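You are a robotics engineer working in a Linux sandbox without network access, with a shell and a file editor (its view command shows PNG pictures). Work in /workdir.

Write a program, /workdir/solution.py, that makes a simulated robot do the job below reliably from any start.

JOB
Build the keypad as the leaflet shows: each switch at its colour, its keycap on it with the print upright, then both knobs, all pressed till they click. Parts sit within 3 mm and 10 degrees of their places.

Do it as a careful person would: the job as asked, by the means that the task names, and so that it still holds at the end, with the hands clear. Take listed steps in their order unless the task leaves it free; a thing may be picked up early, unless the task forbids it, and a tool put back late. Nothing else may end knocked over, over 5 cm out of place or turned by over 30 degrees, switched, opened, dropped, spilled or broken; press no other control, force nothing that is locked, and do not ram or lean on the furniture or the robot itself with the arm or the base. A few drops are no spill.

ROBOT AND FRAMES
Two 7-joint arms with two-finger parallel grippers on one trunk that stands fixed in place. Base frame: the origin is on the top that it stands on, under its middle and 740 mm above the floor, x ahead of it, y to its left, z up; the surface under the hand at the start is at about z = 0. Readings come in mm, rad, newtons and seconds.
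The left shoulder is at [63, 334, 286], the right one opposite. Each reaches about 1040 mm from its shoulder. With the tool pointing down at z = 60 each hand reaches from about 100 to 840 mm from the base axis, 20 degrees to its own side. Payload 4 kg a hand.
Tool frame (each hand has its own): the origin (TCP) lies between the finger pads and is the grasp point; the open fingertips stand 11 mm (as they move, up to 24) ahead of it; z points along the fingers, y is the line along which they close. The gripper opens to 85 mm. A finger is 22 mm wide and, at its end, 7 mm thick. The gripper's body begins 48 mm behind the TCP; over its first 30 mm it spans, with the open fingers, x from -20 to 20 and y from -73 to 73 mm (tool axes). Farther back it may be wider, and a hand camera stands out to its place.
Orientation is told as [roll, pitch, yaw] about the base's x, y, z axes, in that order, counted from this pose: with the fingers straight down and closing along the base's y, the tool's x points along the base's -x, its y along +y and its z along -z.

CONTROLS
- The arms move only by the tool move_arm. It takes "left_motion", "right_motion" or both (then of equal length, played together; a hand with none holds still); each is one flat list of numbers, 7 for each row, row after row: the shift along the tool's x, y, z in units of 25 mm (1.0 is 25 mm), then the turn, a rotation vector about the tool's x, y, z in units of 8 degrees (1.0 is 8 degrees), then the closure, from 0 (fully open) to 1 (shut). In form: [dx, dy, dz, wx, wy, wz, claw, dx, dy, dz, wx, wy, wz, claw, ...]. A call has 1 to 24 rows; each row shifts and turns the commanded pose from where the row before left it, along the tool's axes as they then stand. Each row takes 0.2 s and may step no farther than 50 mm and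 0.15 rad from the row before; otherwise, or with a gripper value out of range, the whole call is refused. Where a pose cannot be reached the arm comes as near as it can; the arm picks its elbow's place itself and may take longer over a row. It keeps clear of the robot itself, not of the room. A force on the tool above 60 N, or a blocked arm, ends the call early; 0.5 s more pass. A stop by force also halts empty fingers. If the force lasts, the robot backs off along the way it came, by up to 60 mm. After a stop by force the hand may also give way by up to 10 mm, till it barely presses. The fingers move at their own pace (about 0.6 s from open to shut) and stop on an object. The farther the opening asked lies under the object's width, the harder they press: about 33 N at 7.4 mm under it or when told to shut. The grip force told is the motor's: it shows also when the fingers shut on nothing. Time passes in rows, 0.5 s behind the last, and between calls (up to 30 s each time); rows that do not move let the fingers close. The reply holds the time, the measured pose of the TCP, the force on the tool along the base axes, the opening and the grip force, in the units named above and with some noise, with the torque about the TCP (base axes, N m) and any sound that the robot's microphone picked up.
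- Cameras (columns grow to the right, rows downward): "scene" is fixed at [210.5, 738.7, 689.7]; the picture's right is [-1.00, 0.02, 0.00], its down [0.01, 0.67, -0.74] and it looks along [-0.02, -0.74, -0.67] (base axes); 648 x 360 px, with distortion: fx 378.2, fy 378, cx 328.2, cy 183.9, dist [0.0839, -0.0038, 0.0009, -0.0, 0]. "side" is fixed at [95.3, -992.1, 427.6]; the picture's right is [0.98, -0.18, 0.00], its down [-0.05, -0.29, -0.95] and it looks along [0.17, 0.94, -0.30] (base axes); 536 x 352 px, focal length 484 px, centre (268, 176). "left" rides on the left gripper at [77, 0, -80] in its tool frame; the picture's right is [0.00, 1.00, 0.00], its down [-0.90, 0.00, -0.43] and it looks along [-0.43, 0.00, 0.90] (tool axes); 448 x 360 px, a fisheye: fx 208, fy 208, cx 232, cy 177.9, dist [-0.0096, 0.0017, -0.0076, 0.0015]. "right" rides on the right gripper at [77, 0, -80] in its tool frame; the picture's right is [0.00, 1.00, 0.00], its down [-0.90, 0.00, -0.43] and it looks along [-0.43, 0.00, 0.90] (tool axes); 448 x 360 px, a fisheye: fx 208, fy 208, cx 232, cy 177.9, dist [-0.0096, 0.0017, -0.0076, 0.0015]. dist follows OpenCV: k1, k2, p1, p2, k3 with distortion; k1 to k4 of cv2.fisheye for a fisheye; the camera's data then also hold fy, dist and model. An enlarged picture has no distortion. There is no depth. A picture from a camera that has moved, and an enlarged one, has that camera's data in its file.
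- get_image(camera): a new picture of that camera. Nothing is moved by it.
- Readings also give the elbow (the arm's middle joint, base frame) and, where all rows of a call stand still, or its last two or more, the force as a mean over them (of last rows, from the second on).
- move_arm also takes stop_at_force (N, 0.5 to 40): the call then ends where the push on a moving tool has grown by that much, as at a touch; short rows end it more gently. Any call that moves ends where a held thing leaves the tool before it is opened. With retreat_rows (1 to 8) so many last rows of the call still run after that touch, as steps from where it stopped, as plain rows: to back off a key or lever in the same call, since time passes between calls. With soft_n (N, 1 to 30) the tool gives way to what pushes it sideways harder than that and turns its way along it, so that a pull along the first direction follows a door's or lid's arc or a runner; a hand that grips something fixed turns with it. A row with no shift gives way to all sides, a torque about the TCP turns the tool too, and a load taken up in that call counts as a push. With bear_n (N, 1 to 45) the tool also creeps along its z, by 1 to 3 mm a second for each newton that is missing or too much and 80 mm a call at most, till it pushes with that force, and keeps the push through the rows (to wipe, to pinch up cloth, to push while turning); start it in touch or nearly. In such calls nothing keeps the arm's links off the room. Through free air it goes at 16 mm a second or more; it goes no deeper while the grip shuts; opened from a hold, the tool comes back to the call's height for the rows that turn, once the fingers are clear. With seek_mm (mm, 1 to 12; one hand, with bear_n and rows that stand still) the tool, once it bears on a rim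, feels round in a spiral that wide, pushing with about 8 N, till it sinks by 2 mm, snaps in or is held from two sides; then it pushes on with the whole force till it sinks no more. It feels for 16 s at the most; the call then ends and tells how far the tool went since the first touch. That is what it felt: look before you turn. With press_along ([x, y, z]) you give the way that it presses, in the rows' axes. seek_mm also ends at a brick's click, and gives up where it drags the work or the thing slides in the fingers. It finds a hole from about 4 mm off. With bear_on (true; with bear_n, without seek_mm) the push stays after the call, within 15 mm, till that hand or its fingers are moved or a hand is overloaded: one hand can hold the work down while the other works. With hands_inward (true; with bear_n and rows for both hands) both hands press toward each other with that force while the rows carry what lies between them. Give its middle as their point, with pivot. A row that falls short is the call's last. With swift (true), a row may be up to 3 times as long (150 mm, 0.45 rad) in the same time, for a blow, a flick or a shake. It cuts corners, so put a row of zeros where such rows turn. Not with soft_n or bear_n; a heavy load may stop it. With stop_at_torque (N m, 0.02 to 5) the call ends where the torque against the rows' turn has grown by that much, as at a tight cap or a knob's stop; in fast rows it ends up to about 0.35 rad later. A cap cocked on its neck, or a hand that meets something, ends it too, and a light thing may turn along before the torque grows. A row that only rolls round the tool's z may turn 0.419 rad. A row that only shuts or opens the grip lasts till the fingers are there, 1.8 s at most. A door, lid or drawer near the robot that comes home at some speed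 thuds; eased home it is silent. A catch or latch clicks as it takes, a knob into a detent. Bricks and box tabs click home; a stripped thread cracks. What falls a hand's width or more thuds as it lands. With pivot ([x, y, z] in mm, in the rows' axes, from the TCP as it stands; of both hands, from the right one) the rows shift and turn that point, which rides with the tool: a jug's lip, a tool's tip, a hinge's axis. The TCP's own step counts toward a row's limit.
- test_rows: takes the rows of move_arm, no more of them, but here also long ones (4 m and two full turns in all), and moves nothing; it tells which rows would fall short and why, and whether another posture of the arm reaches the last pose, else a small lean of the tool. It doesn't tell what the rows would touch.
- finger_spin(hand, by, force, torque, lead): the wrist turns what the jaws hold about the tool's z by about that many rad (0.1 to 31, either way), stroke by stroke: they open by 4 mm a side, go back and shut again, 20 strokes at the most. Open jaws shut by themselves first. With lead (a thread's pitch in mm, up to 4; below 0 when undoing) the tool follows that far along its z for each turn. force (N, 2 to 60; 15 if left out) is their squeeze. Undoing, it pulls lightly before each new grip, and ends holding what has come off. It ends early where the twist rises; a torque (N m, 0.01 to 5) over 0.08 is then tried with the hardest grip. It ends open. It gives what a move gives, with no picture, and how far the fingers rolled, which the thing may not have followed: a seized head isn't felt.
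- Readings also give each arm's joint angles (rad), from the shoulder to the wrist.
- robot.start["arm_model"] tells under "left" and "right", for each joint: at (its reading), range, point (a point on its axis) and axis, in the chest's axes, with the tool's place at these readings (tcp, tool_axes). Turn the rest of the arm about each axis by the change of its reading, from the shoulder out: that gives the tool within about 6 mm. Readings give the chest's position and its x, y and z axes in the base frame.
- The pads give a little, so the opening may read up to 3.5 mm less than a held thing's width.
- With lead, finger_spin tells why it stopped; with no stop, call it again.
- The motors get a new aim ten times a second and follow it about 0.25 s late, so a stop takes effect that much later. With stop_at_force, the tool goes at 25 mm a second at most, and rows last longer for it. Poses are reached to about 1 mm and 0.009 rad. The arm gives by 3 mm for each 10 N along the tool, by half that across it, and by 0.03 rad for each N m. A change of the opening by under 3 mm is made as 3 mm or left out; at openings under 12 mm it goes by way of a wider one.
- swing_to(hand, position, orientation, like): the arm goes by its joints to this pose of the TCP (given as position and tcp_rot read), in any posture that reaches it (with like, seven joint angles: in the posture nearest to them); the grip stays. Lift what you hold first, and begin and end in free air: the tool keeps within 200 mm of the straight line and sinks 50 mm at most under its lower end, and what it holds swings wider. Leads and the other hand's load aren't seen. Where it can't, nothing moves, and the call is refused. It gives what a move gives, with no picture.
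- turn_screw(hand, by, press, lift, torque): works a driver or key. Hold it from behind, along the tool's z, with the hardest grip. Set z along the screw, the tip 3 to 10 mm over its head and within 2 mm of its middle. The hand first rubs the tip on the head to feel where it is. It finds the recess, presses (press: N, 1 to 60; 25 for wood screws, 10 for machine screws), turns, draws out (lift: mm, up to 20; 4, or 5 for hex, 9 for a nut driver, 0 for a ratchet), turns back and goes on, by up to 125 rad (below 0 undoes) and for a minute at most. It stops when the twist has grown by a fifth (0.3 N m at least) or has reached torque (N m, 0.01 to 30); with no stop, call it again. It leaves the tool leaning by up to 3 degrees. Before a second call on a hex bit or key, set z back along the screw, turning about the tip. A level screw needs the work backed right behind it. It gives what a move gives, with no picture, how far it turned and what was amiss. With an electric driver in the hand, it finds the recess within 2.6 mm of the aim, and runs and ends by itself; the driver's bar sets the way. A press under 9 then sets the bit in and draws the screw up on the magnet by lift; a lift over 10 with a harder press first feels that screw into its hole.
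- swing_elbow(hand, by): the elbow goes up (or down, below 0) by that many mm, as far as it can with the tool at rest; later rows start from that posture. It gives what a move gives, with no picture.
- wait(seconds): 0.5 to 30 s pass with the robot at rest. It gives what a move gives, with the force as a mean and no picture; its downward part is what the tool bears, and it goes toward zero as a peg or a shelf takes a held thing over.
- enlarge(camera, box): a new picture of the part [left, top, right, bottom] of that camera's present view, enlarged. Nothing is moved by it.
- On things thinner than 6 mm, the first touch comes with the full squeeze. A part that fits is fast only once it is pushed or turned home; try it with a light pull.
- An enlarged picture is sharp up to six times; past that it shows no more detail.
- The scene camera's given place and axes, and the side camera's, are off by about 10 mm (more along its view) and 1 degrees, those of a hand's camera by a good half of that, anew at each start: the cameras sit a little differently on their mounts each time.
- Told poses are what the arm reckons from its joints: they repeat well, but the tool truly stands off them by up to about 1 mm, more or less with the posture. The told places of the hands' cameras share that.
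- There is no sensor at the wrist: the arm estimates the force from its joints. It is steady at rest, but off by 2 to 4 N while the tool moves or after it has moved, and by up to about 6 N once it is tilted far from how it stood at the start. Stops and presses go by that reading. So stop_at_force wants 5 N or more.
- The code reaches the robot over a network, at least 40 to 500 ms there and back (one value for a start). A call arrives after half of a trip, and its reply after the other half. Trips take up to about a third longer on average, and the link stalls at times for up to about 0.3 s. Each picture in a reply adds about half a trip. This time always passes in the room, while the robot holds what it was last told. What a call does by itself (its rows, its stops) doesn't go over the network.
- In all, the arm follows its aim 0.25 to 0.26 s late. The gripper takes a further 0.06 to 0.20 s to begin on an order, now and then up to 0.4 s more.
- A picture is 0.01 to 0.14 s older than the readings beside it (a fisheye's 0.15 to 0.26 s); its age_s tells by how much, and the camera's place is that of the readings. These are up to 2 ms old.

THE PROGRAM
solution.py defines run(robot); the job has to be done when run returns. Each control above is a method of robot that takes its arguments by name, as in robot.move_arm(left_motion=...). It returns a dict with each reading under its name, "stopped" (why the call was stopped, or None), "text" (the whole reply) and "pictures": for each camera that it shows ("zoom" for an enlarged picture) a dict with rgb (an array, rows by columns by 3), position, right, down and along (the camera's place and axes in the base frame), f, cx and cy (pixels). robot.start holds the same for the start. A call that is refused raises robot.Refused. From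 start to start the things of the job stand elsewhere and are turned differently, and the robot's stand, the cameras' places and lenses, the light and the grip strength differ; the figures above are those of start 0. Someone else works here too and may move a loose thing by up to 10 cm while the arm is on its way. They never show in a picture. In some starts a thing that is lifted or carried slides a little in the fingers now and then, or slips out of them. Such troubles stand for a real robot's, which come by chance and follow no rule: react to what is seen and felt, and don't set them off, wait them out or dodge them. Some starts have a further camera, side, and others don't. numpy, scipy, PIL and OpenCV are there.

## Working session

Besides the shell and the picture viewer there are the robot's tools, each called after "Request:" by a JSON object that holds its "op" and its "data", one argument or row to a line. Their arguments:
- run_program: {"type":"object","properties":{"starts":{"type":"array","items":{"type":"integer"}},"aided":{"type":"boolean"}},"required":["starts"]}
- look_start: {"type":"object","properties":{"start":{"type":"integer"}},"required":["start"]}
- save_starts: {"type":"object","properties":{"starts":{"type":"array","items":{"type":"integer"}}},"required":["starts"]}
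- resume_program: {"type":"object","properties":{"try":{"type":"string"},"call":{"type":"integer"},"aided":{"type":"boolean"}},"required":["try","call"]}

Start 0 reads:
time_s: 0.0
left_position: [376.2, -27.1, 261.6]
left_tcp_rot: [0.002, -0.002, 0.002]
left_force: [0.0, 0.0, 0.0]
left_wrist_torque: [0.0, 0.0, 0.0]
left_grip_width: 85.1
left_grip_force: 0.0
left_joint angles: [0.632, 0.461, -0.332, 1.438, 0.154, 1.269, 2.162]
left_elbow: [213.0, 225.0, 664.0]
right_position: [412.9, -535.2, 288.0]
right_tcp_rot: [0.0, -0.002, -0.003]
right_force: [0.0, 0.0, 0.0]
right_wrist_torque: [0.0, 0.0, 0.0]
right_grip_width: 85.1
right_grip_force: 0.1
right_joint angles: [-0.054, 0.283, 0.628, 1.635, -0.173, 1.279, -2.431]
right_elbow: [181.2, -342.9, 689.0]
chest position: [0.1, -0.1, 285.9]
chest axes: [[1.0, 0.0, 0.0], [0.0, 1.0, 0.0], [0.0, 0.0, 1.0]]
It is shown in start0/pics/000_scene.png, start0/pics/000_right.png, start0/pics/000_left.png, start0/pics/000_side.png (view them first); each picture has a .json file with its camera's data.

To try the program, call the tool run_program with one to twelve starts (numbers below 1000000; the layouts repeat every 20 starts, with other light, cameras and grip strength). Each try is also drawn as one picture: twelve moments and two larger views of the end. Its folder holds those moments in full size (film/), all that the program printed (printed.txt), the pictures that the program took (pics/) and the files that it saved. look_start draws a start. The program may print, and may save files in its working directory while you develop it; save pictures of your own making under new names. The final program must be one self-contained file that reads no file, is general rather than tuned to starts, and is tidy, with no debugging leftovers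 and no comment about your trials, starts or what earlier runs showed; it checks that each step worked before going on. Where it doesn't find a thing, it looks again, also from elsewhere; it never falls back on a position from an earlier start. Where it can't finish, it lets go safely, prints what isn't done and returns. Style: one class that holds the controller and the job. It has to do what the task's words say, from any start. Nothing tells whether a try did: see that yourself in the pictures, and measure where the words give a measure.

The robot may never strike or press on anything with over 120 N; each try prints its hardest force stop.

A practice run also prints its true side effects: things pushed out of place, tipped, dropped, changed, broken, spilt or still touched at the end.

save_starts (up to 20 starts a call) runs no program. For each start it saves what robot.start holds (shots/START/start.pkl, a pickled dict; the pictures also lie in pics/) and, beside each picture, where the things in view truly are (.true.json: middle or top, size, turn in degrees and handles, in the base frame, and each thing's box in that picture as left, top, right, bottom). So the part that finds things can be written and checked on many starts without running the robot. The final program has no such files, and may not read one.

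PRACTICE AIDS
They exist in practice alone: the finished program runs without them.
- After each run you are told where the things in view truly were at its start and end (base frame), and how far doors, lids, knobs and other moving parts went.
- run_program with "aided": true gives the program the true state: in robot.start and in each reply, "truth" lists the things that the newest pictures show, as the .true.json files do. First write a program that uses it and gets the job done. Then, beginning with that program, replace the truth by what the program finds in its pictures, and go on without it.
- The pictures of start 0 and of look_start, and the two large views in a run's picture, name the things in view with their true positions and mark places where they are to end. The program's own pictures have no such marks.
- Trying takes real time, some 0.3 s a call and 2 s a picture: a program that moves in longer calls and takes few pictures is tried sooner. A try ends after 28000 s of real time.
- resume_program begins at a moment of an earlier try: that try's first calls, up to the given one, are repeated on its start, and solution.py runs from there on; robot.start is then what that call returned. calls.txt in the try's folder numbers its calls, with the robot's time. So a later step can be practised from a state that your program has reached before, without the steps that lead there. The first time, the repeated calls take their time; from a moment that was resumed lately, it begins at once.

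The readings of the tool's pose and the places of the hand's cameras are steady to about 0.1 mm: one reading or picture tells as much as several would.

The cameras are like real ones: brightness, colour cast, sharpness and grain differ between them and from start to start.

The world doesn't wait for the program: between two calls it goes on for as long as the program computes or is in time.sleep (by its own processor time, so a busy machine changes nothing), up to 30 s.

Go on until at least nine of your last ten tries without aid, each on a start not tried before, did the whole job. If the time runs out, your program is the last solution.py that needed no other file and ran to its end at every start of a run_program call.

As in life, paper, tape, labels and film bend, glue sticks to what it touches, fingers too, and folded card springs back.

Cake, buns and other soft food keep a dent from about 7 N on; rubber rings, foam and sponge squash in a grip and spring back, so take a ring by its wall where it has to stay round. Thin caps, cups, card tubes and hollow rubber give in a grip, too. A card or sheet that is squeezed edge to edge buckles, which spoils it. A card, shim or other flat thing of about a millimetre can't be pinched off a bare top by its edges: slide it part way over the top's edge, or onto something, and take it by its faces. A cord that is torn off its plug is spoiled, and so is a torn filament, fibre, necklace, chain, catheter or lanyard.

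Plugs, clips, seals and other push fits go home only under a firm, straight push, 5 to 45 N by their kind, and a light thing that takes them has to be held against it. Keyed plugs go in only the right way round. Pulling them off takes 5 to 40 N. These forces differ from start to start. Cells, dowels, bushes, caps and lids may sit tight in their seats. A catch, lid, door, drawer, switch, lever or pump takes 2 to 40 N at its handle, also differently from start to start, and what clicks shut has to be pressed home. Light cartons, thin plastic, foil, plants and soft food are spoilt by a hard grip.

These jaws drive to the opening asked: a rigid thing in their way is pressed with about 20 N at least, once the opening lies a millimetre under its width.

```bash
cd /workdir; ls -laR . | head -50; for f in start0/pics/*.json; do echo $f; cat $f; echo; done; nproc; python3 -c "import cv2, numpy, scipy, sys; print(cv2.__version__, numpy.__version__, scipy.__version__, sys.version)"
```

```text
.:
total 16
drwxr-xr-x  4 agent agent 4096 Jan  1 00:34 .
drwxr-xr-x 22 root  root  4096 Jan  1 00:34 ..
drwxr-xr-x  2 agent agent 4096 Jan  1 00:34 pics
drwxr-xr-x  3 agent agent 4096 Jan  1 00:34 start0

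./pics:
total 8
drwxr-xr-x 2 agent agent 4096 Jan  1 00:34 .
drwxr-xr-x 4 agent agent 4096 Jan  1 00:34 ..

./start0:
total 12
drwxr-xr-x 3 agent agent 4096 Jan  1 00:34 .
drwxr-xr-x 4 agent agent 4096 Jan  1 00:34 ..
drwxr-xr-x 2 agent agent 4096 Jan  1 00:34 pics

./start0/pics:
total 1112
drwxr-xr-x 2 agent agent   4096 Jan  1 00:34 .
drwxr-xr-x 3 agent agent   4096 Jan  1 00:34 ..
-rw-r--r-- 1 agent agent    269 Jan  1  1970 000_left.json
-rw-r--r-- 1 agent agent 232958 Jan  1  1970 000_left.png
-rw-r--r-- 1 agent agent    272 Jan  1  1970 000_right.json
-rw-r--r-- 1 agent agent 230696 Jan  1  1970 000_right.png
-rw-r--r-- 1 agent agent    271 Jan  1  1970 000_scene.json
-rw-r--r-- 1 agent agent 340935 Jan  1  1970 000_scene.png
-rw-r--r-- 1 agent agent    194 Jan  1  1970 000_side.json
-rw-r--r-- 1 agent agent 299746 Jan  1  1970 000_side.png
start0/pics/000_left.json
{"position": [298.9, -27.9, 341.9], "right": [-0.0013, 1.0, 0.0012], "down": [0.9016, 0.0007, 0.4326], "along": [0.4326, 0.0016, -0.9016], "f": 208.0, "cx": 232.0, "cy": 177.9, "fy": 208.0, "dist": [-0.0096, 0.0017, -0.0076, 0.0015], "model": "fisheye", "age_s": 0.202}
start0/pics/000_right.json
{"position": [335.4, -535.1, 367.8], "right": [0.0032, 1.0, -0.0003], "down": [0.9021, -0.0027, 0.4315], "along": [0.4315, -0.0016, -0.9021], "f": 208.0, "cx": 232.0, "cy": 177.9, "fy": 208.0, "dist": [-0.0096, 0.0017, -0.0076, 0.0015], "model": "fisheye", "age_s": 0.182}
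start0/pics/000_scene.json
{"position": [210.5, 738.7, 689.7], "right": [-0.9998, 0.0214, 0.0], "down": [0.0143, 0.6704, -0.7419], "along": [-0.0158, -0.7417, -0.6705], "f": 378.2, "cx": 328.2, "cy": 183.9, "fy": 378.0, "dist": [0.0839, -0.0038, 0.0009, -0.0, 0], "model": "radial", "age_s": 0.041}
start0/pics/000_side.json
{"position": [95.3, -992.1, 427.6], "right": [0.9834, -0.1813, 0.0], "down": [-0.0543, -0.2944, -0.9541], "along": [0.173, 0.9383, -0.2994], "f": 483.6, "cx": 268.0, "cy": 176.0, "age_s": 0.025}
2
4.12.0 2.3.5 1.16.1 3.13.15 (main, Aug  5 2026, 12:25:43) [GCC 15.3.0]
```

View /workdir/start0/pics/000_scene.png

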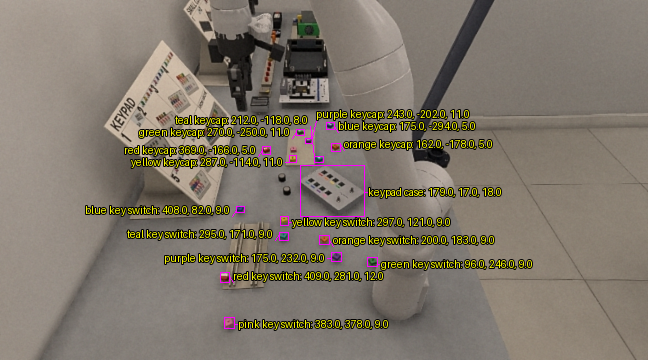

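View /workdir/start0/pics/000_right.png

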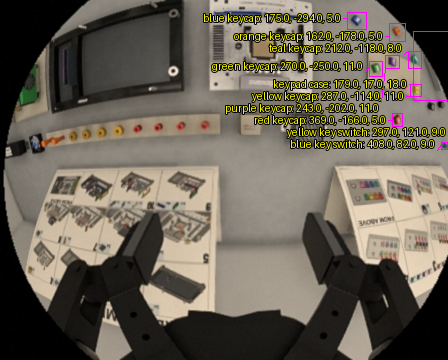

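View /workdir/start0/pics/000_left.png

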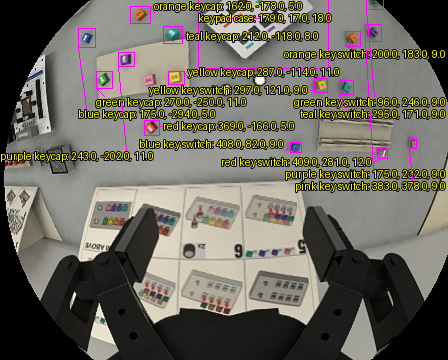

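View /workdir/start0/pics/000_side.png

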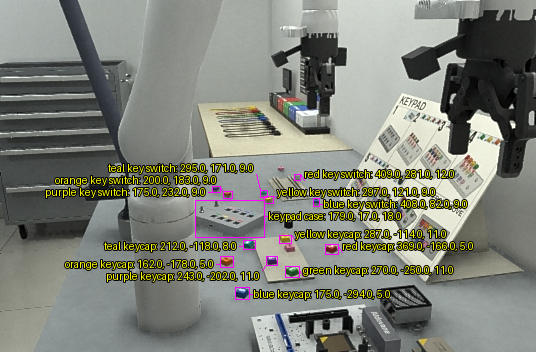

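Request:
{"op": "save_starts", "data": {
  "starts": [0,1,2,3,4,5,6,7,8,9,10,11,12,13,14,15,16,17,18,19]
}}

```text
shots/0: start.pkl, pics/000_scene.true.json, pics/000_right.true.json, pics/000_left.true.json, pics/000_side.true.json
shots/1: start.pkl, pics/000_scene.true.json, pics/000_right.true.json, pics/000_left.true.json, pics/000_side.true.json
shots/2: start.pkl, pics/000_scene.true.json, pics/000_right.true.json, pics/000_left.true.json, pics/000_side.true.json
shots/3: start.pkl, pics/000_scene.true.json, pics/000_right.true.json, pics/000_left.true.json, pics/000_side.true.json
shots/4: start.pkl, pics/000_scene.true.json, pics/000_right.true.json, pics/000_left.true.json, pics/000_side.true.json
shots/5: start.pkl, pics/000_scene.true.json, pics/000_right.true.json, pics/000_left.true.json, pics/000_side.true.json
shots/6: start.pkl, pics/000_scene.true.json, pics/000_right.true.json, pics/000_left.true.json, pics/000_side.true.json
shots/7: start.pkl, pics/000_scene.true.json, pics/000_right.true.json, pics/000_left.true.json, pics/000_side.true.json
shots/8: start.pkl, pics/000_scene.true.json, pics/000_right.true.json, pics/000_left.true.json, pics/000_side.true.json
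shots/9: start.pkl, pics/000_scene.true.json, pics/000_right.true.json, pics/000_left.true.json, pics/000_side.true.json
shots/10: start.pkl, pics/000_scene.true.json, pics/000_right.true.json, pics/000_left.true.json, pics/000_side.true.json
shots/11: start.pkl, pics/000_scene.true.json, pics/000_right.true.json, pics/000_left.true.json, pics/000_side.true.json
shots/12: start.pkl, pics/000_scene.true.json, pics/000_right.true.json, pics/000_left.true.json, pics/000_side.true.json
shots/13: start.pkl, pics/000_scene.true.json, pics/000_right.true.json, pics/000_left.true.json, pics/000_side.true.json
shots/14: start.pkl, pics/000_scene.true.json, pics/000_right.true.json, pics/000_left.true.json, pics/000_side.true.json
shots/15: start.pkl, pics/000_scene.true.json, pics/000_right.true.json, pics/000_left.true.json, pics/000_side.true.json
shots/16: start.pkl, pics/000_scene.true.json, pics/000_right.true.json, pics/000_left.true.json, pics/000_side.true.json
shots/17: start.pkl, pics/000_scene.true.json, pics/000_right.true.json, pics/000_left.true.json, pics/000_side.true.json
shots/18: start.pkl, pics/000_scene.true.json, pics/000_right.true.json, pics/000_left.true.json, pics/000_side.true.json
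shots/19: start.pkl, pics/000_scene.true.json, pics/000_right.true.json, pics/000_left.true.json, pics/000_side.true.json
```

```bash
cd /workdir; ls shots/0/pics; cat shots/0/pics/000_scene.true.json; echo; python3 -c "
import pickle
d=pickle.load(open('shots/0/start.pkl','rb'))
for k,v in d.items():
    if k=='pictures':
        for c,p in v.items(): print(c,{a:(b if a!='rgb' else b.shape) for a,b in p.items()})
    else: print(k,':',v)
"
```

```text
000_left.json
000_left.png
000_left.true.json
000_right.json
000_right.png
000_right.true.json
000_scene.json
000_scene.png
000_scene.true.json
000_side.json
000_side.png
000_side.true.json
{"time_s": 0.0, "things": [{"name": "keypad case", "centre": [179.0, 17.0, 18.0], "size": [150.0, 96.0, 36.0], "yaw": 132.0, "tilt": 0, "foot_top_z": [0.0, 36.0], "box": [300, 165, 364, 216]}, {"name": "red key switch", "centre": [409.0, 281.0, 12.0], "size": [16.0, 16.0, 18.0], "yaw": -5.0, "tilt": 104, "foot_top_z": [2.0, 21.0], "box": [220, 272, 229, 282]}, {"name": "red keycap", "centre": [369.0, -166.0, 5.0], "size": [18.0, 18.0, 10.0], "yaw": -146.0, "tilt": 0, "foot_top_z": [0.0, 10.0], "box": [262, 146, 270, 154]}, {"name": "orange key switch", "centre": [200.0, 183.0, 9.0], "size": [16.0, 16.0, 18.0], "yaw": -46.0, "tilt": 0, "foot_top_z": [0.0, 18.0], "box": [319, 235, 329, 244]}, {"name": "orange keycap", "centre": [162.0, -178.0, 5.0], "size": [18.0, 18.0, 10.0], "yaw": -53.0, "tilt": 0, "foot_top_z": [0.0, 10.0], "box": [331, 143, 340, 151]}, {"name": "yellow key switch", "centre": [297.0, 121.0, 9.0], "size": [16.0, 16.0, 18.0], "yaw": -67.0, "tilt": 0, "foot_top_z": [0.0, 18.0], "box": [280, 216, 288, 225]}, {"name": "yellow keycap", "centre": [287.0, -114.0, 11.0], "size": [18.0, 18.0, 10.0], "yaw": -84.0, "tilt": 0, "foot_top_z":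 [6.0, 16.0], "box": [289, 155, 296, 162]}, {"name": "green key switch", "centre": [96.0, 246.0, 9.0], "size": [16.0, 16.0, 18.0], "yaw": 20.0, "tilt": 0, "foot_top_z": [0.0, 18.0], "box": [367, 257, 377, 266]}, {"name": "green keycap", "centre": [270.0, -250.0, 11.0], "size": [18.0, 18.0, 10.0], "yaw": -154.0, "tilt": 0, "foot_top_z": [6.0, 16.0], "box": [296, 129, 304, 135]}, {"name": "teal key switch", "centre": [295.0, 171.0, 9.0], "size": [16.0, 16.0, 18.0], "yaw": -23.0, "tilt": 0, "foot_top_z": [0.0, 18.0], "box": [279, 232, 288, 240]}, {"name": "teal keycap", "centre": [212.0, -118.0, 8.0], "size": [18.0, 18.0, 10.0], "yaw": 46.0, "tilt": 15, "foot_top_z": [0.0, 16.0], "box": [314, 156, 323, 162]}, {"name": "blue key switch", "centre": [408.0, 82.0, 9.0], "size": [16.0, 16.0, 18.0], "yaw": 167.0, "tilt": 0, "foot_top_z": [0.0, 18.0], "box": [236, 206, 244, 212]}, {"name": "blue keycap", "centre": [175.0, -294.0, 5.0], "size": [18.0, 18.0, 10.0], "yaw": 145.0, "tilt": 0, "foot_top_z": [0.0, 10.0], "box": [326, 122, 334, 129]}, {"name": "purple key switch", "centre": [175.0, 232.0, 9.0], "size": [16.0, 16.0, 18.0], "yaw": -37.0, "tilt": 0, "foot_top_z": [0.0, 18.0], "box": [331, 252, 341, 261]}, {"name": "purple keycap", "centre": [243.0, -202.0, 11.0], "size": [18.0, 18.0, 10.0], "yaw": -2.0, "tilt": 0, "foot_top_z": [6.0, 16.0], "box": [305, 138, 312, 143]}, {"name": "pink key switch", "centre": [383.0, 378.0, 9.0], "size": [16.0, 16.0, 18.0], "yaw": 23.0, "tilt": 0, "foot_top_z": [0.0, 18.0], "box": [224, 317, 234, 328]}]}
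stopped : None
text : time_s: 0.0
left_position: [376.2, -27.1, 261.6]
left_tcp_rot: [0.002, -0.002, 0.002]
left_force: [0.0, 0.0, 0.0]
left_wrist_torque: [0.0, 0.0, 0.0]
left_grip_width: 85.1
left_grip_force: 0.0
left_joint angles: [0.632, 0.461, -0.332, 1.438, 0.154, 1.269, 2.162]
left_elbow: [213.0, 225.0, 664.0]
right_position: [412.9, -535.2, 288.0]
right_tcp_rot: [0.0, -0.002, -0.003]
right_force: [0.0, 0.0, 0.0]
right_wrist_torque: [0.0, 0.0, 0.0]
right_grip_width: 85.1
right_grip_force: 0.1
right_joint angles: [-0.054, 0.283, 0.628, 1.635, -0.173, 1.279, -2.431]
right_elbow: [181.2, -342.9, 689.0]
chest position: [0.1, -0.1, 285.9]
chest axes: [[1.0, 0.0, 0.0], [0.0, 1.0, 0.0], [0.0, 0.0, 1.0]]
time_s : 0.0
left_position : [376.2, -27.1, 261.6]
left_tcp_rot : [0.002, -0.002, 0.002]
left_force : [0.0, 0.0, 0.0]
left_wrist_torque : [0.0, 0.0, 0.0]
left_grip_width : 85.1
left_grip_force : 0.0
left_joint angles : [0.632, 0.461, -0.332, 1.438, 0.154, 1.269, 2.162]
left_elbow : [213.0, 225.0, 664.0]
right_position : [412.9, -535.2, 288.0]
right_tcp_rot : [0.0, -0.002, -0.003]
right_force : [0.0, 0.0, 0.0]
right_wrist_torque : [0.0, 0.0, 0.0]
right_grip_width : 85.1
right_grip_force : 0.1
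right_joint angles : [-0.054, 0.283, 0.628, 1.635, -0.173, 1.279, -2.431]
right_elbow : [181.2, -342.9, 689.0]
chest position : [0.1, -0.1, 285.9]
chest axes : [[1.0, 0.0, 0.0], [0.0, 1.0, 0.0], [0.0, 0.0, 1.0]]
scene {'position': array([210.5, 738.7, 689.7]), 'right': array([-0.9998,  0.0214,  0.    ]), 'down': array([ 0.0143,  0.6704, -0.7419]), 'along': array([-0.0158, -0.7417, -0.6705]), 'f': 378.2, 'cx': 328.2, 'cy': 183.9, 'fy': 378.0, 'dist': array([ 0.0839, -0.0038,  0.0009, -0.    ,  0.    ]), 'model': 'radial', 'age_s': 0.041, 'rgb': (360, 648, 3)}
right {'position': array([ 335.4, -535.1,  367.8]), 'right': array([ 3.2e-03,  1.0e+00, -3.0e-04]), 'down': array([ 0.9021, -0.0027,  0.4315]), 'along': array([ 0.4315, -0.0016, -0.9021]), 'f': 208.0, 'cx': 232.0, 'cy': 177.9, 'fy': 208.0, 'dist': array([-0.0096,  0.0017, -0.0076,  0.0015]), 'model': 'fisheye', 'age_s': 0.182, 'rgb': (360, 448, 3)}
left {'position': array([298.9, -27.9, 341.9]), 'right': array([-0.0013,  1.    ,  0.0012]), 'down': array([9.016e-01, 7.000e-04, 4.326e-01]), 'along': array([ 0.4326,  0.0016, -0.9016]), 'f': 208.0, 'cx': 232.0, 'cy': 177.9, 'fy': 208.0, 'dist': array([-0.0096,  0.0017, -0.0076,  0.0015]), 'model': 'fisheye', 'age_s': 0.202, 'rgb': (360, 448, 3)}
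side {'position': array([  95.3, -992.1,  427.6]), 'right': array([ 0.9834, -0.1813,  0.    ]), 'down': array([-0.0543, -0.2944, -0.9541]), 'along': array([ 0.173 ,  0.9383, -0.2994]), 'f': 483.6, 'cx': 268.0, 'cy': 176.0, 'age_s': 0.025, 'rgb': (352, 536, 3)}
arm_model : {'left': {'at': [0.63216, 0.46077, -0.33144, 1.4378, 0.15446, 1.26798, 2.16264], 'range': [[-3.05433, 3.05433], [-2.19911, 2.19911], [-3.05433, 3.05433], [0.03491, 2.53073], [-3.05433, 3.05433], [-2.04204, 2.04204], [-3.05433, 3.05433]], 'point': [[60.0, 330.0, -128.3], [63.2, 334.3, 0.0], [142.4, 284.2, 188.5], [212.8, 225.2, 377.8], [319.1, 56.5, 316.7], [375.6, -27.4, 285.1], [375.7, -27.3, 117.6]], 'axis': [[0.0, 0.0, -1.0], [0.5908, 0.8068, 0.0], [0.3587, -0.2627, 0.8957], [0.7938, 0.5907, -0.1447], [0.5343, -0.7911, -0.298], [0.8291, 0.5591, 0.0022], [0.0019, 0.0011, -1.0]], 'slides': [False, False, False, False, False, False, False], 'tcp': [376.0, -27.1, -24.4], 'tool_axes': [[-1.0, -0.0015, -0.0019], [-0.0015, 1.0, 0.0011], [0.0019, 0.0011, -1.0]]}, 'right': {'at': [-0.05376, 0.28344, 0.62919, 1.63468, -0.17296, 1.27898, -2.43089], 'range': [[-3.05433, 3.05433], [-2.19911, 2.19911], [-3.05433, 3.05433], [0.03491, 2.53073], [-3.05433, 3.05433], [-2.04204, 2.04204], [-3.05433, 3.05433]], 'point': [[60.0, -330.0, -128.3], [59.7, -335.4, 0.0], [118.1, -344.9, 202.0], [180.7, -343.1, 403.0], [335.5, -468.8, 342.1], [412.4, -535.1, 311.8], [412.6, -535.1, 144.3]], 'axis': [[0.0, 0.0, 1.0], [0.0537, 0.9986, 0.0], [-0.2792, 0.015, -0.9601], [0.6076, 0.777, -0.1645], [-0.7242, 0.6271, 0.2868], [0.6546, 0.7559, 0.0003], [-0.0009, 0.0004, 1.0]], 'slides': [False, False, False, False, False, False, False], 'tcp': [412.8, -535.1, 2.3], 'tool_axes': [[-1.0, 0.0031, -0.0009], [0.0031, 1.0, -0.0004], [0.0009,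 -0.0004, -1.0]]}}
```

```bash
cd /workdir; mkdir -p v; python3 -c "
import cv2, numpy as np
for cam in ['scene','left','right']:
  for g in range(0,20,10):
    ims=[cv2.imread(f'shots/{i}/pics/000_{cam}.png') for i in range(g,g+10)]
    ims+= [np.zeros_like(ims[0])]*2
    rows=[np.hstack(ims[r*3:r*3+3]) for r in range(4)]
    cv2.imwrite(f'v/{cam}_{g}.png',np.vstack(rows))
"
```

```text
(no output)
```

View /workdir/v/scene_0.png

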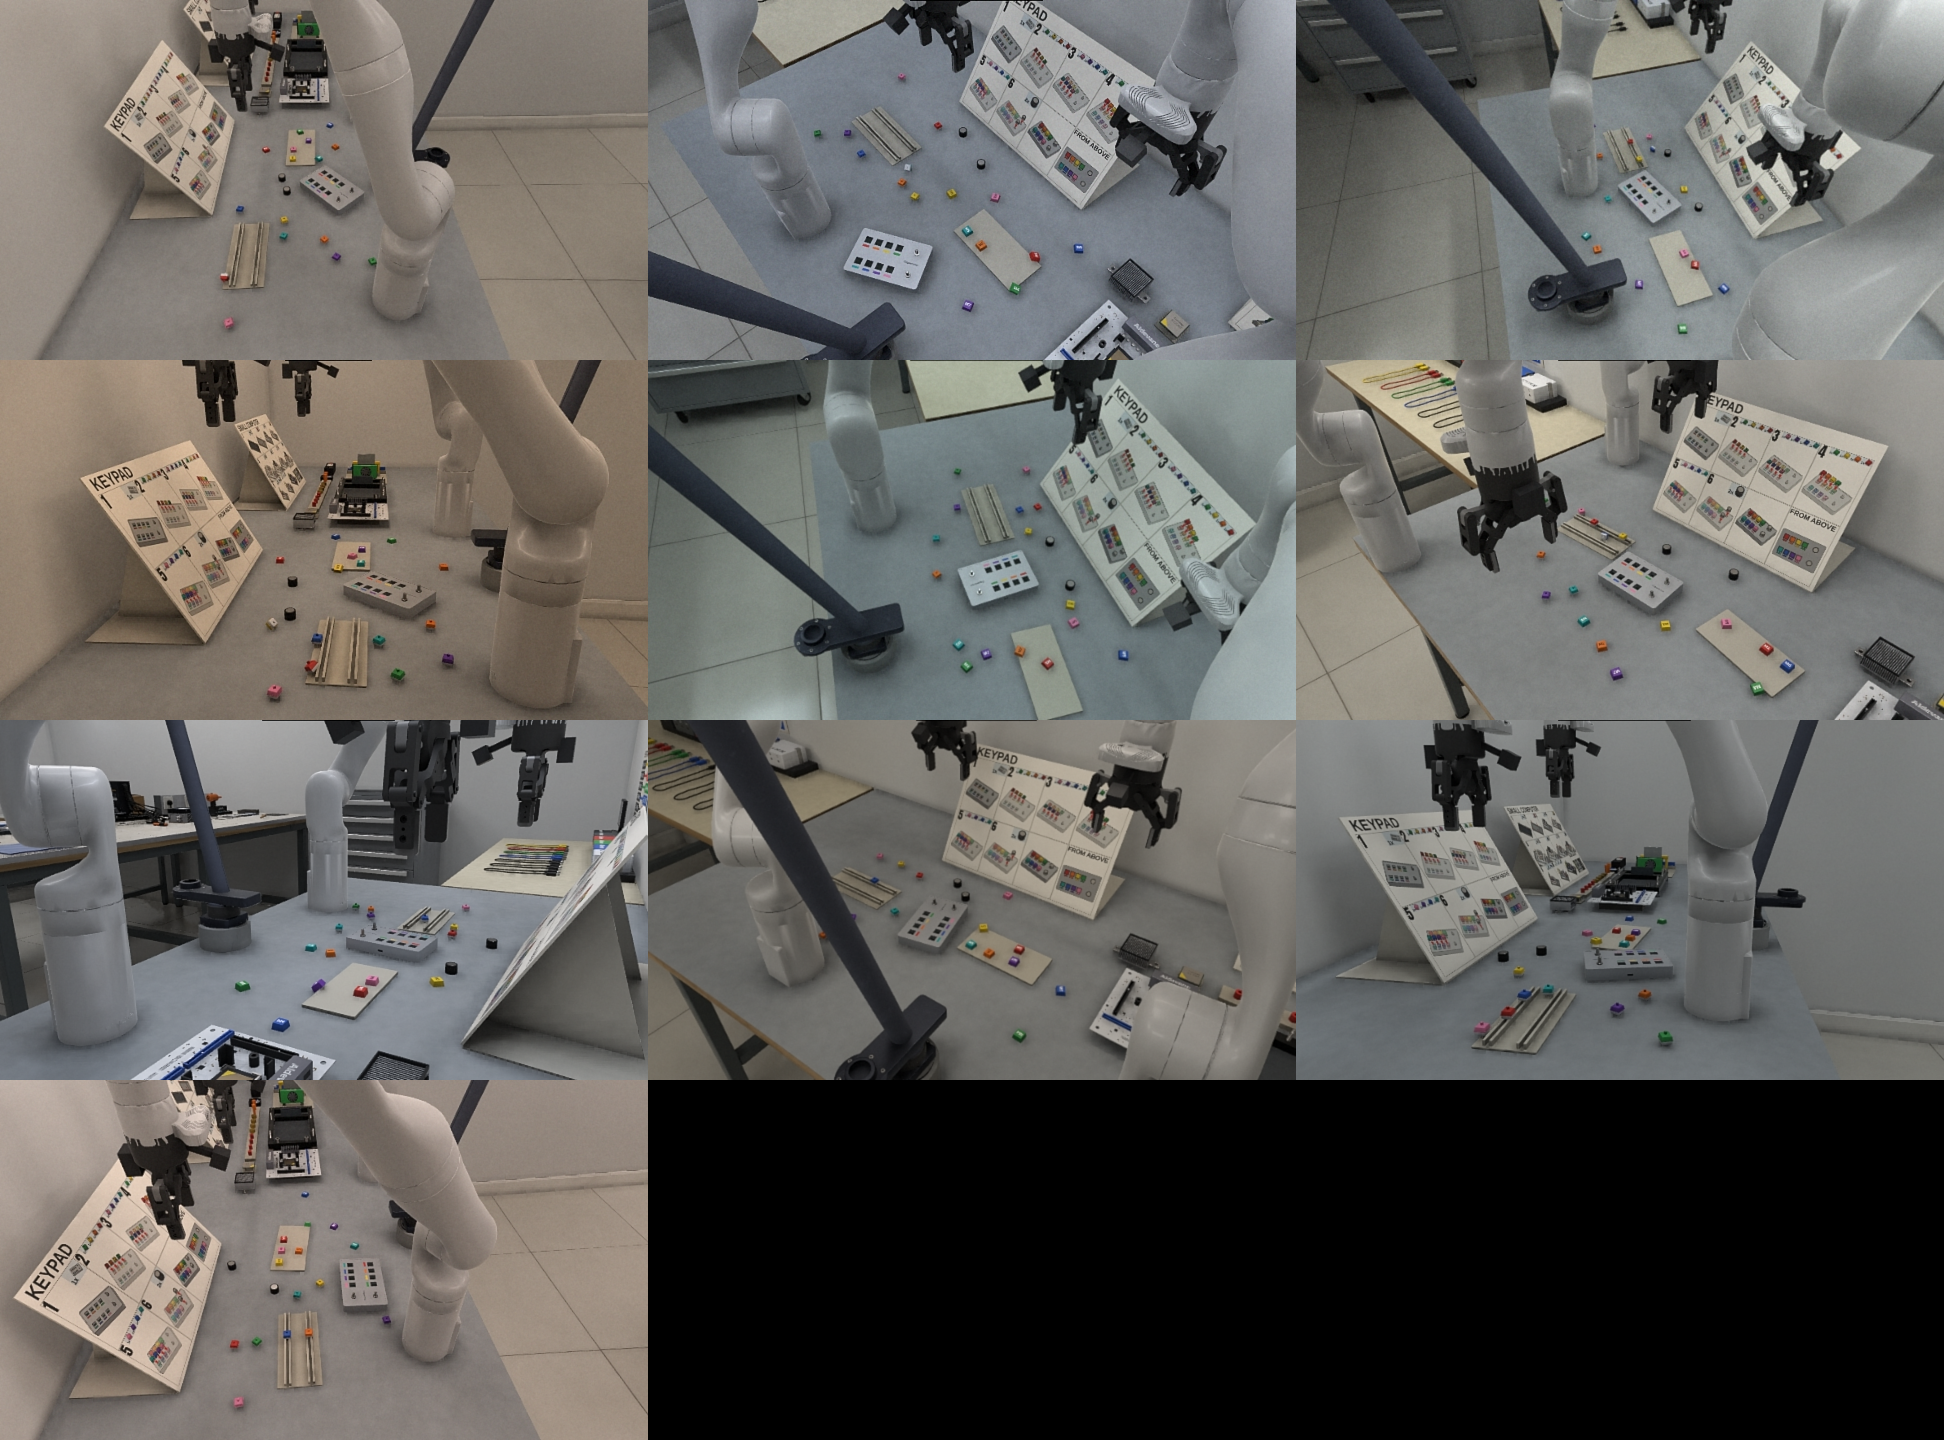

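```bash
cd /workdir; cat > truth.py <<'E'
import json,glob
def truth(s):
    T={}
    for f in glob.glob(f'shots/{s}/pics/*.true.json'):
        for t in json.load(open(f))['things']:
            T[t['name']]=t
    return T
if __name__=='__main__':
    import pickle
    for s in range(20):
        T=truth(s)
        d=pickle.load(open(f'shots/{s}/start.pkl','rb'))
        print('==',s,d['left_position'],d['left_tcp_rot'],d['right_position'],d['right_tcp_rot'], d['chest position'], d['chest axes'][0],list(d['pictures']))
        print('; '.join(f"{n.replace(' key switch','S').replace(' keycap','C')} {[int(x) for x in t['centre']]} y{int(t['yaw'])}"+(f" T{t['tilt']}" if t['tilt'] else '') for n,t in sorted(T.items(), key=lambda a:a[0].split()[1:])))
E
python3 truth.py
```

```text
== 0 [376.2, -27.1, 261.6] [0.002, -0.002, 0.002] [412.9, -535.2, 288.0] [0.0, -0.002, -0.003] [0.1, -0.1, 285.9] [1.0, 0.0, 0.0] ['scene', 'right', 'left', 'side']
keypad case [179, 17, 18] y132; redS [409, 281, 12] y-5 T104; orangeS [200, 183, 9] y-46; yellowS [297, 121, 9] y-67; greenS [96, 246, 9] y20; tealS [295, 171, 9] y-23; blueS [408, 82, 9] y167; purpleS [175, 232, 9] y-37; pinkS [383, 378, 9] y23; redC [369, -166, 5] y-146; orangeC [162, -178, 5] y-53; yellowC [287, -114, 11] y-84; greenC [270, -250, 11] y-154; tealC [212, -118, 8] y46 T15; blueC [175, -294, 5] y145; purpleC [243, -202, 11] y-2
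== 1 [380.7, 257.8, 318.4] [0.0, 0.0, 0.0] [435.1, -147.3, 342.5] [0.0, 0.0, 0.0] [0.0, -0.0, 285.9] [1.0, 0.0, 0.0] ['scene', 'right', 'left', 'side']
keypad case [133, 134, 18] y-57; redS [425, 358, 9] y-93; orangeS [261, 275, 9] y110; yellowS [261, 226, 9] y-159; greenS [190, 520, 9] y-25; tealS [296, 302, 8] y34 T138; blueS [236, 402, 9] y-6; purpleS [245, 477, 9] y142; pinkS [457, 555, 9] y-165; redC [360, -46, 10] y58 T27; orangeC [293, 42, 11] y-4; yellowC [328, 183, 5] y81; greenC [283, -70, 10] y-60 T29; tealC [293, 86, 11] y-95; blueC [443, -88, 5] y138; purpleC [194, -36, 5] y-62
== 2 [430.9, 462.4, 287.1] [0.0, 0.0, 0.002] [376.0, 1.9, 263.9] [0.002, 0.0, 0.002] [0.1, 0.0, 285.8] [1.0, 0.0004, 0.0] ['scene', 'right', 'left', 'side']
keypad case [216, 222, 18] y-71; redS [237, 430, 18] y-103; orangeS [136, 409, 9] y86; yellowS [237, 354, 18] y-90; greenS [64, 410, 9] y162; tealS [113, 251, 9] y95; blueS [292, 389, 8] y-154 T104; purpleS [150, 540, 9] y103; pinkS [300, 441, 9] y153; redC [249, 7, 11] y60; orangeC [47, 117, 5] y-92; yellowC [318, 223, 5] y73; greenC [164, -113, 5] y165; tealC [32, 161, 5] y30; blueC [286, -61, 5] y111; purpleC [112, 4, 5] y-113
== 3 [540.0, 57.4, 331.7] [-0.002, 0.0, 0.0] [464.8, -428.0, 310.1] [0.0, -0.001, 0.0] [-0.1, 0.2, 285.9] [1.0, 0.0004, 0.0] ['scene', 'right', 'left', 'side']
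keypad case [236, 84, 18] y143; redS [351, 334, 14] y-44 T39; orangeS [170, 194, 9] y84; yellowS [435, 211, 8] y158 T138; greenS [231, 337, 9] y-29; tealS [256, 251, 9] y-123; blueS [352, 260, 13] y85; purpleS [157, 293, 9] y77; pinkS [393, 387, 9] y-107; redC [479, -85, 5] y-86; orangeC [113, -71, 5] y-177; yellowC [341, -36, 9] y-103 T33; greenC [220, -238, 5] y-140; tealC [293, -64, 11] y-95; blueC [365, -258, 5] y-130; purpleC [293, -152, 11] y-2
== 4 [428.1, 167.6, 335.8] [0.0, 0.0, 0.002] [495.1, -225.5, 243.8] [0.0, -0.002, 0.0] [-0.1, 0.2, 285.8] [1.0, 0.0004, 0.0] ['scene', 'right', 'left', 'side']
keypad case [284, 80, 18] y-176; redS [436, 251, 9] y14; orangeS [161, 129, 9] y25; yellowS [390, 186, 9] y61; greenS [280, 417, 9] y147; tealS [181, 224, 9] y-101; blueS [392, 254, 9] y102; purpleS [249, 301, 9] y-98; pinkS [450, 376, 9] y15; redC [321, -124, 11] y-155; orangeC [278, -87, 11] y50; yellowC [413, -15, 5] y152; greenC [172, -87, 5] y-62; tealC [167, -40, 5] y-151; blueC [469, -144, 5] y-115; purpleC [215, -73, 5] y5
== 5 [434.3, 151.5, 299.0] [0.0, 0.0, 0.0] [513.6, -263.4, 265.2] [0.0, 0.0, 0.002] [0.1, -0.1, 285.8] [1.0, 0.0, 0.0] ['scene', 'right', 'left', 'side']
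keypad case [482, -4, 18] y6; redS [266, 53, 18] y8; orangeS [271, -102, 9] y128; yellowS [353, 65, 18] y8; greenS [100, 25, 9] y-158; tealS [407, -117, 9] y-103; blueS [317, 41, 12] y-161 T104; purpleS [381, -165, 9] y40; pinkS [206, 62, 13] y156; redC [753, 42, 11] y-2; orangeC [550, -163, 5] y63; yellowC [595, -46, 5] y-127; greenC [789, -34, 8] y-123 T18; tealC [482, -150, 5] y-93; blueC [797, 38, 11] y-1; purpleC [612, -182, 5] y-112
== 6 [517.0, 167.2, 251.2] [0.0, 0.0, 0.002] [471.6, -270.7, 267.5] [0.0, -0.002, 0.0] [0.0, 0.0, 285.8] [1.0, 0.0004, 0.0] ['scene', 'right', 'left', 'side']
keypad case [303, 122, 18] y174; redS [393, 229, 9] y-95; orangeS [174, 328, 9] y23; yellowS [386, 274, 9] y-175; greenS [131, 335, 9] y94; tealS [169, 166, 9] y110; blueS [316, 298, 13] y111; purpleS [195, 277, 9] y-46; pinkS [373, 441, 9] y27; redC [337, -102, 11] y-87; orangeC [216, 34, 5] y33; yellowC [425, -3, 5] y-54; greenC [158, -154, 5] y-24; tealC [169, 44, 5] y7; blueC [277, -228, 5] y-180; purpleC [269, -109, 10] y103 T38
== 7 [513.4, 306.3, 255.3] [0.0, -0.002, 0.002] [441.9, -126.3, 269.9] [0.0, 0.0, 0.0] [0.1, -0.1, 285.8] [1.0, 0.0, 0.0] ['scene', 'right', 'left', 'side']
keypad case [301, 189, 18] y12; redS [425, 334, 9] y-65; orangeS [142, 354, 9] y-5; yellowS [436, 404, 9] y-55; greenS [174, 525, 9] y-40; tealS [285, 288, 9] y73; blueS [337, 398, 18] y-90; purpleS [216, 349, 9] y124; pinkS [432, 474, 9] y32; redC [337, -2, 11] y-87; orangeC [293, 42, 11] y-4; yellowC [350, 94, 11] y-49; greenC [162, -106, 5] y86; tealC [293, 86, 11] y-95; blueC [292, -118, 5] y-151; purpleC [302, -11, 11] y93
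== 8 [480.3, 253.6, 258.8] [0.0, 0.0, 0.0] [439.3, -135.9, 307.9] [0.002, 0.0, 0.002] [-0.2, 0.0, 285.8] [1.0, 0.0004, 0.0] ['scene', 'right', 'left', 'side']
keypad case [216, 207, 18] y18; redS [337, 442, 18] y-90; orangeS [166, 329, 9] y157; yellowS [391, 274, 9] y94; greenS [122, 453, 9] y-66; tealS [313, 348, 13] y-171; blueS [337, 384, 18] y79; purpleS [198, 384, 9] y66; pinkS [355, 481, 13] y-91; redC [275, -2, 11] y-93; orangeC [236, 46, 11] y-10; yellowC [301, 82, 11] y145; greenC [186, -124, 5] y-33; tealC [241, 90, 11] y-101; blueC [268, -134, 5] y172; purpleC [231, 2, 11] y-8
== 9 [485.0, 245.5, 285.7] [0.0, 0.0, 0.0] [445.1, -118.5, 265.1] [0.002, -0.002, 0.0] [-0.0, 0.1, 285.7] [1.0, 0.0004, 0.0] ['scene', 'right', 'left', 'side']
keypad case [164, 165, 18] y88; redS [442, 305, 9] y-9; orangeS [293, 298, 18] y-90; yellowS [260, 152, 9] y37; greenS [398, 303, 9] y138; tealS [314, 182, 9] y165; blueS [337, 298, 18] y-90; purpleS [128, 273, 9] y7; pinkS [423, 431, 9] y95; redC [344, -16, 11] y-94; orangeC [306, 33, 11] y-11; yellowC [355, 71, 11] y-91; greenC [279, -78, 9] y-8 T26; tealC [162, 21, 5] y-38; blueC [279, -231, 5] y-28; purpleC [207, -66, 5] y-125
== 10 [368.5, 76.3, 330.8] [0.0, 0.0, 0.002] [464.2, -282.9, 273.8] [0.0, -0.002, 0.0] [0.0, 0.0, 285.9] [1.0, 0.0004, 0.0] ['scene', 'right', 'left', 'side']
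keypad case [130, 92, 18] y-172; redS [394, 251, 9] y-80; orangeS [186, 283, 8] y79 T59; yellowS [281, 138, 9] y-124; greenS [189, 431, 9] y55; tealS [244, 204, 9] y108; blueS [367, 337, 9] y105; purpleS [243, 342, 18] y-90; pinkS [392, 428, 9] y170; redC [287, -102, 11] y-87; orangeC [97, -25, 5] y-96; yellowC [286, 98, 5] y-95; greenC [175, -107, 5] y2; tealC [289, 42, 5] y-38; blueC [282, -162, 11] y156; purpleC [243, -102, 11] y-2
== 11 [369.1, 73.4, 332.8] [0.0, 0.0, 0.002] [464.1, -282.0, 255.2] [0.002, 0.0, 0.0] [-0.0, -0.1, 285.6] [1.0, 0.0004, 0.0] ['scene', 'right', 'left', 'side']
keypad case [322, 128, 18] y-88; redS [432, 258, 9] y-169; orangeS [255, 277, 8] y-84 T104; yellowS [376, 235, 9] y-153; greenS [159, 351, 9] y41; tealS [217, 274, 9] y170; blueS [337, 298, 18] y-90; purpleS [293, 342, 18] y-90; pinkS [237, 416, 9] y-28; redC [347, -140, 11] y107; orangeC [236, -42, 5] y107; yellowC [482, 128, 5] y-161; greenC [255, -207, 5] y-27; tealC [216, 75, 5] y-139; blueC [410, -222, 5] y-171; purpleC [190, -66, 5] y-101
== 12 [425.8, 174.0, 347.5] [0.0, -0.002, 0.002] [493.1, -227.4, 314.3] [0.0, 0.0, 0.0] [-0.1, -0.1, 285.9] [1.0, 0.0004, 0.0] ['scene', 'right', 'left', 'side']
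keypad case [150, 112, 18] y174; redS [287, 342, 18] y-90; orangeS [189, 309, 9] y-5; yellowS [311, 174, 9] y-40; greenS [187, 394, 8] y-62 T104; tealS [193, 205, 9] y-27; blueS [320, 267, 8] y79 T138; purpleS [266, 324, 12] y163 T104; pinkS [397, 339, 9] y-147; redC [314, -126, 11] y-72; orangeC [277, 44, 5] y108; yellowC [307, -32, 11] y-147; greenC [90, -53, 5] y-153; tealC [94, -13, 5] y131; blueC [329, -196, 9] y13 T30; purpleC [150, -49, 5] y-123
== 13 [451.1, 91.5, 248.2] [0.0, 0.0, 0.0] [367.5, -276.0, 332.8] [0.0, 0.0, 0.0] [0.1, 0.1, 285.7] [1.0, 0.0, 0.0] ['scene', 'right', 'left', 'side']
keypad case [172, 60, 18] y168; redS [338, 226, 18] y-91; orangeS [293, 169, 18] y-124; yellowS [350, 117, 13] y-104; greenS [122, 277, 9] y-152; tealS [179, 152, 9] y171; blueS [417, 138, 9] y107; purpleS [294, 226, 18] y-91; pinkS [282, 363, 9] y-175; redC [439, -165, 5] y-51; orangeC [227, -123, 5] y-86; yellowC [403, -91, 5] y49; greenC [128, -118, 5] y99; tealC [190, -67, 5] y-154; blueC [419, -215, 5] y75; purpleC [293, -152, 11] y-2
== 14 [440.1, 132.5, 263.1] [0.0, 0.002, 0.0] [457.1, -294.9, 350.1] [0.002, -0.002, 0.0] [0.0, 0.1, 286.0] [1.0, 0.0004, 0.0] ['scene', 'right', 'left', 'side']
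keypad case [298, 125, 18] y-94; redS [334, 363, 18] y-93; orangeS [212, 249, 9] y131; yellowS [462, 204, 9] y171; greenS [314, 453, 8] y-100 T138; tealS [267, 264, 13] y81; blueS [332, 319, 18] y-93; purpleS [228, 290, 9] y19; pinkS [425, 283, 9] y-152; redC [435, -95, 5] y161; orangeC [134, -40, 5] y-19; yellowC [324, -87, 11] y-176; greenC [254, -192, 11] y16; tealC [215, 103, 5] y-111; blueC [393, -130, 5] y-8; purpleC [277, -142, 11] y-7
== 15 [431.5, 158.7, 283.8] [0.0, 0.0, 0.002] [479.6, -256.6, 313.8] [0.0, -0.002, 0.0] [-0.0, -0.0, 285.9] [1.0, 0.0004, 0.0] ['scene', 'right', 'left', 'side']
keypad case [272, 123, 18] y-93; redS [451, 332, 9] y-58; orangeS [293, 298, 18] y-90; yellowS [415, 166, 9] y51; greenS [192, 308, 9] y-144; tealS [307, 233, 12] y105 T104; blueS [471, 218, 9] y6; purpleS [320, 332, 13] y-123; pinkS [414, 289, 9] y90; redC [464, -67, 5] y-179; orangeC [293, -58, 11] y-4; yellowC [423, -5, 5] y180; greenC [221, -167, 5] y85; tealC [189, 81, 5] y-80; blueC [362, -171, 8] y-145 T21; purpleC [293, -102, 11] y-2
== 16 [432.7, 155.7, 296.0] [0.0, 0.0, 0.0] [475.1, -264.6, 348.7] [0.0, 0.0, -0.002] [0.0, 0.2, 285.8] [1.0, 0.0004, 0.0] ['scene', 'right', 'left', 'side']
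keypad case [272, 175, 18] y41; redS [372, 389, 9] y10; orangeS [135, 324, 9] y83; yellowS [389, 316, 8] y-177 T138; greenS [119, 422, 9] y123; tealS [199, 339, 9] y103; blueS [317, 347, 13] y82; purpleS [293, 392, 18] y-90; pinkS [354, 447, 13] y-138; redC [397, -66, 5] y-114; orangeC [226, -18, 5] y-4; yellowC [337, 36, 11] y-84; greenC [285, -192, 5] y148; tealC [153, 171, 5] y156; blueC [210, -202, 5] y51; purpleC [275, -109, 11] y-170
== 17 [436.9, 143.8, 304.6] [0.0, 0.0, 0.0] [469.2, -274.9, 249.3] [0.0, -0.002, 0.0] [0.1, -0.2, 285.8] [1.0, 0.0, 0.0] ['scene', 'right', 'left', 'side']
keypad case [270, 108, 18] y-76; redS [372, 319, 18] y-94; orangeS [123, 288, 9] y-37; yellowS [367, 232, 18] y-94; greenS [274, 379, 9] y-8; tealS [162, 231, 9] y-104; blueS [370, 275, 18] y-94; purpleS [290, 367, 8] y-114 T76; pinkS [437, 413, 9] y-3; redC [384, -127, 8] y-88 T27; orangeC [134, -4, 5] y-130; yellowC [355, -41, 11] y-82; greenC [255, -144, 5] y29; tealC [161, 59, 5] y54; blueC [360, -173, 11] y-84; purpleC [314, -130, 11] y0
== 18 [543.1, 14.4, 351.3] [-0.002, 0.002, 0.002] [466.9, -445.6, 286.6] [0.0, -0.002, -0.002] [-0.2, -0.0, 285.9] [1.0, 0.0004, 0.0] ['scene', 'right', 'left', 'side']
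keypad case [196, -22, 18] y-178; redS [419, 256, 18] y-85; orangeS [246, 146, 9] y-110; yellowS [427, 168, 18] y-85; greenS [112, 217, 9] y1; tealS [182, 93, 9] y2; blueS [423, 212, 18] y-85; purpleS [283, 176, 9] y30; pinkS [415, 300, 18] y-85; redC [337, -202, 11] y-87; orangeC [323, -30, 5] y172; yellowC [369, 16, 5] y-83; greenC [220, -180, 5] y113; tealC [319, -114, 11] y-29; blueC [275, -310, 5] y8; purpleC [269, -246, 9] y-73 T25
== 19 [434.8, 150.3, 303.7] [0.0, 0.0, 0.0] [425.8, -173.3, 347.5] [0.0, 0.0, 0.002] [-0.0, -0.1, 285.9] [1.0, 0.0004, 0.0] ['scene', 'right', 'left', 'side']
keypad case [285, 118, 18] y-81; redS [381, 365, 9] y57; orangeS [189, 290, 9] y156; yellowS [430, 224, 9] y-120; greenS [250, 447, 9] y-113; tealS [168, 158, 9] y178; blueS [337, 298, 18] y-90; purpleS [187, 349, 9] y-65; pinkS [294, 440, 9] y-42; redC [437, 10, 5] y62; orangeC [166, 4, 5] y66; yellowC [377, 94, 5] y-46; greenC [173, -176, 5] y82; tealC [293, -14, 11] y-95; blueC [470, -88, 5] y-123; purpleC [177, -71, 5] y-46
```

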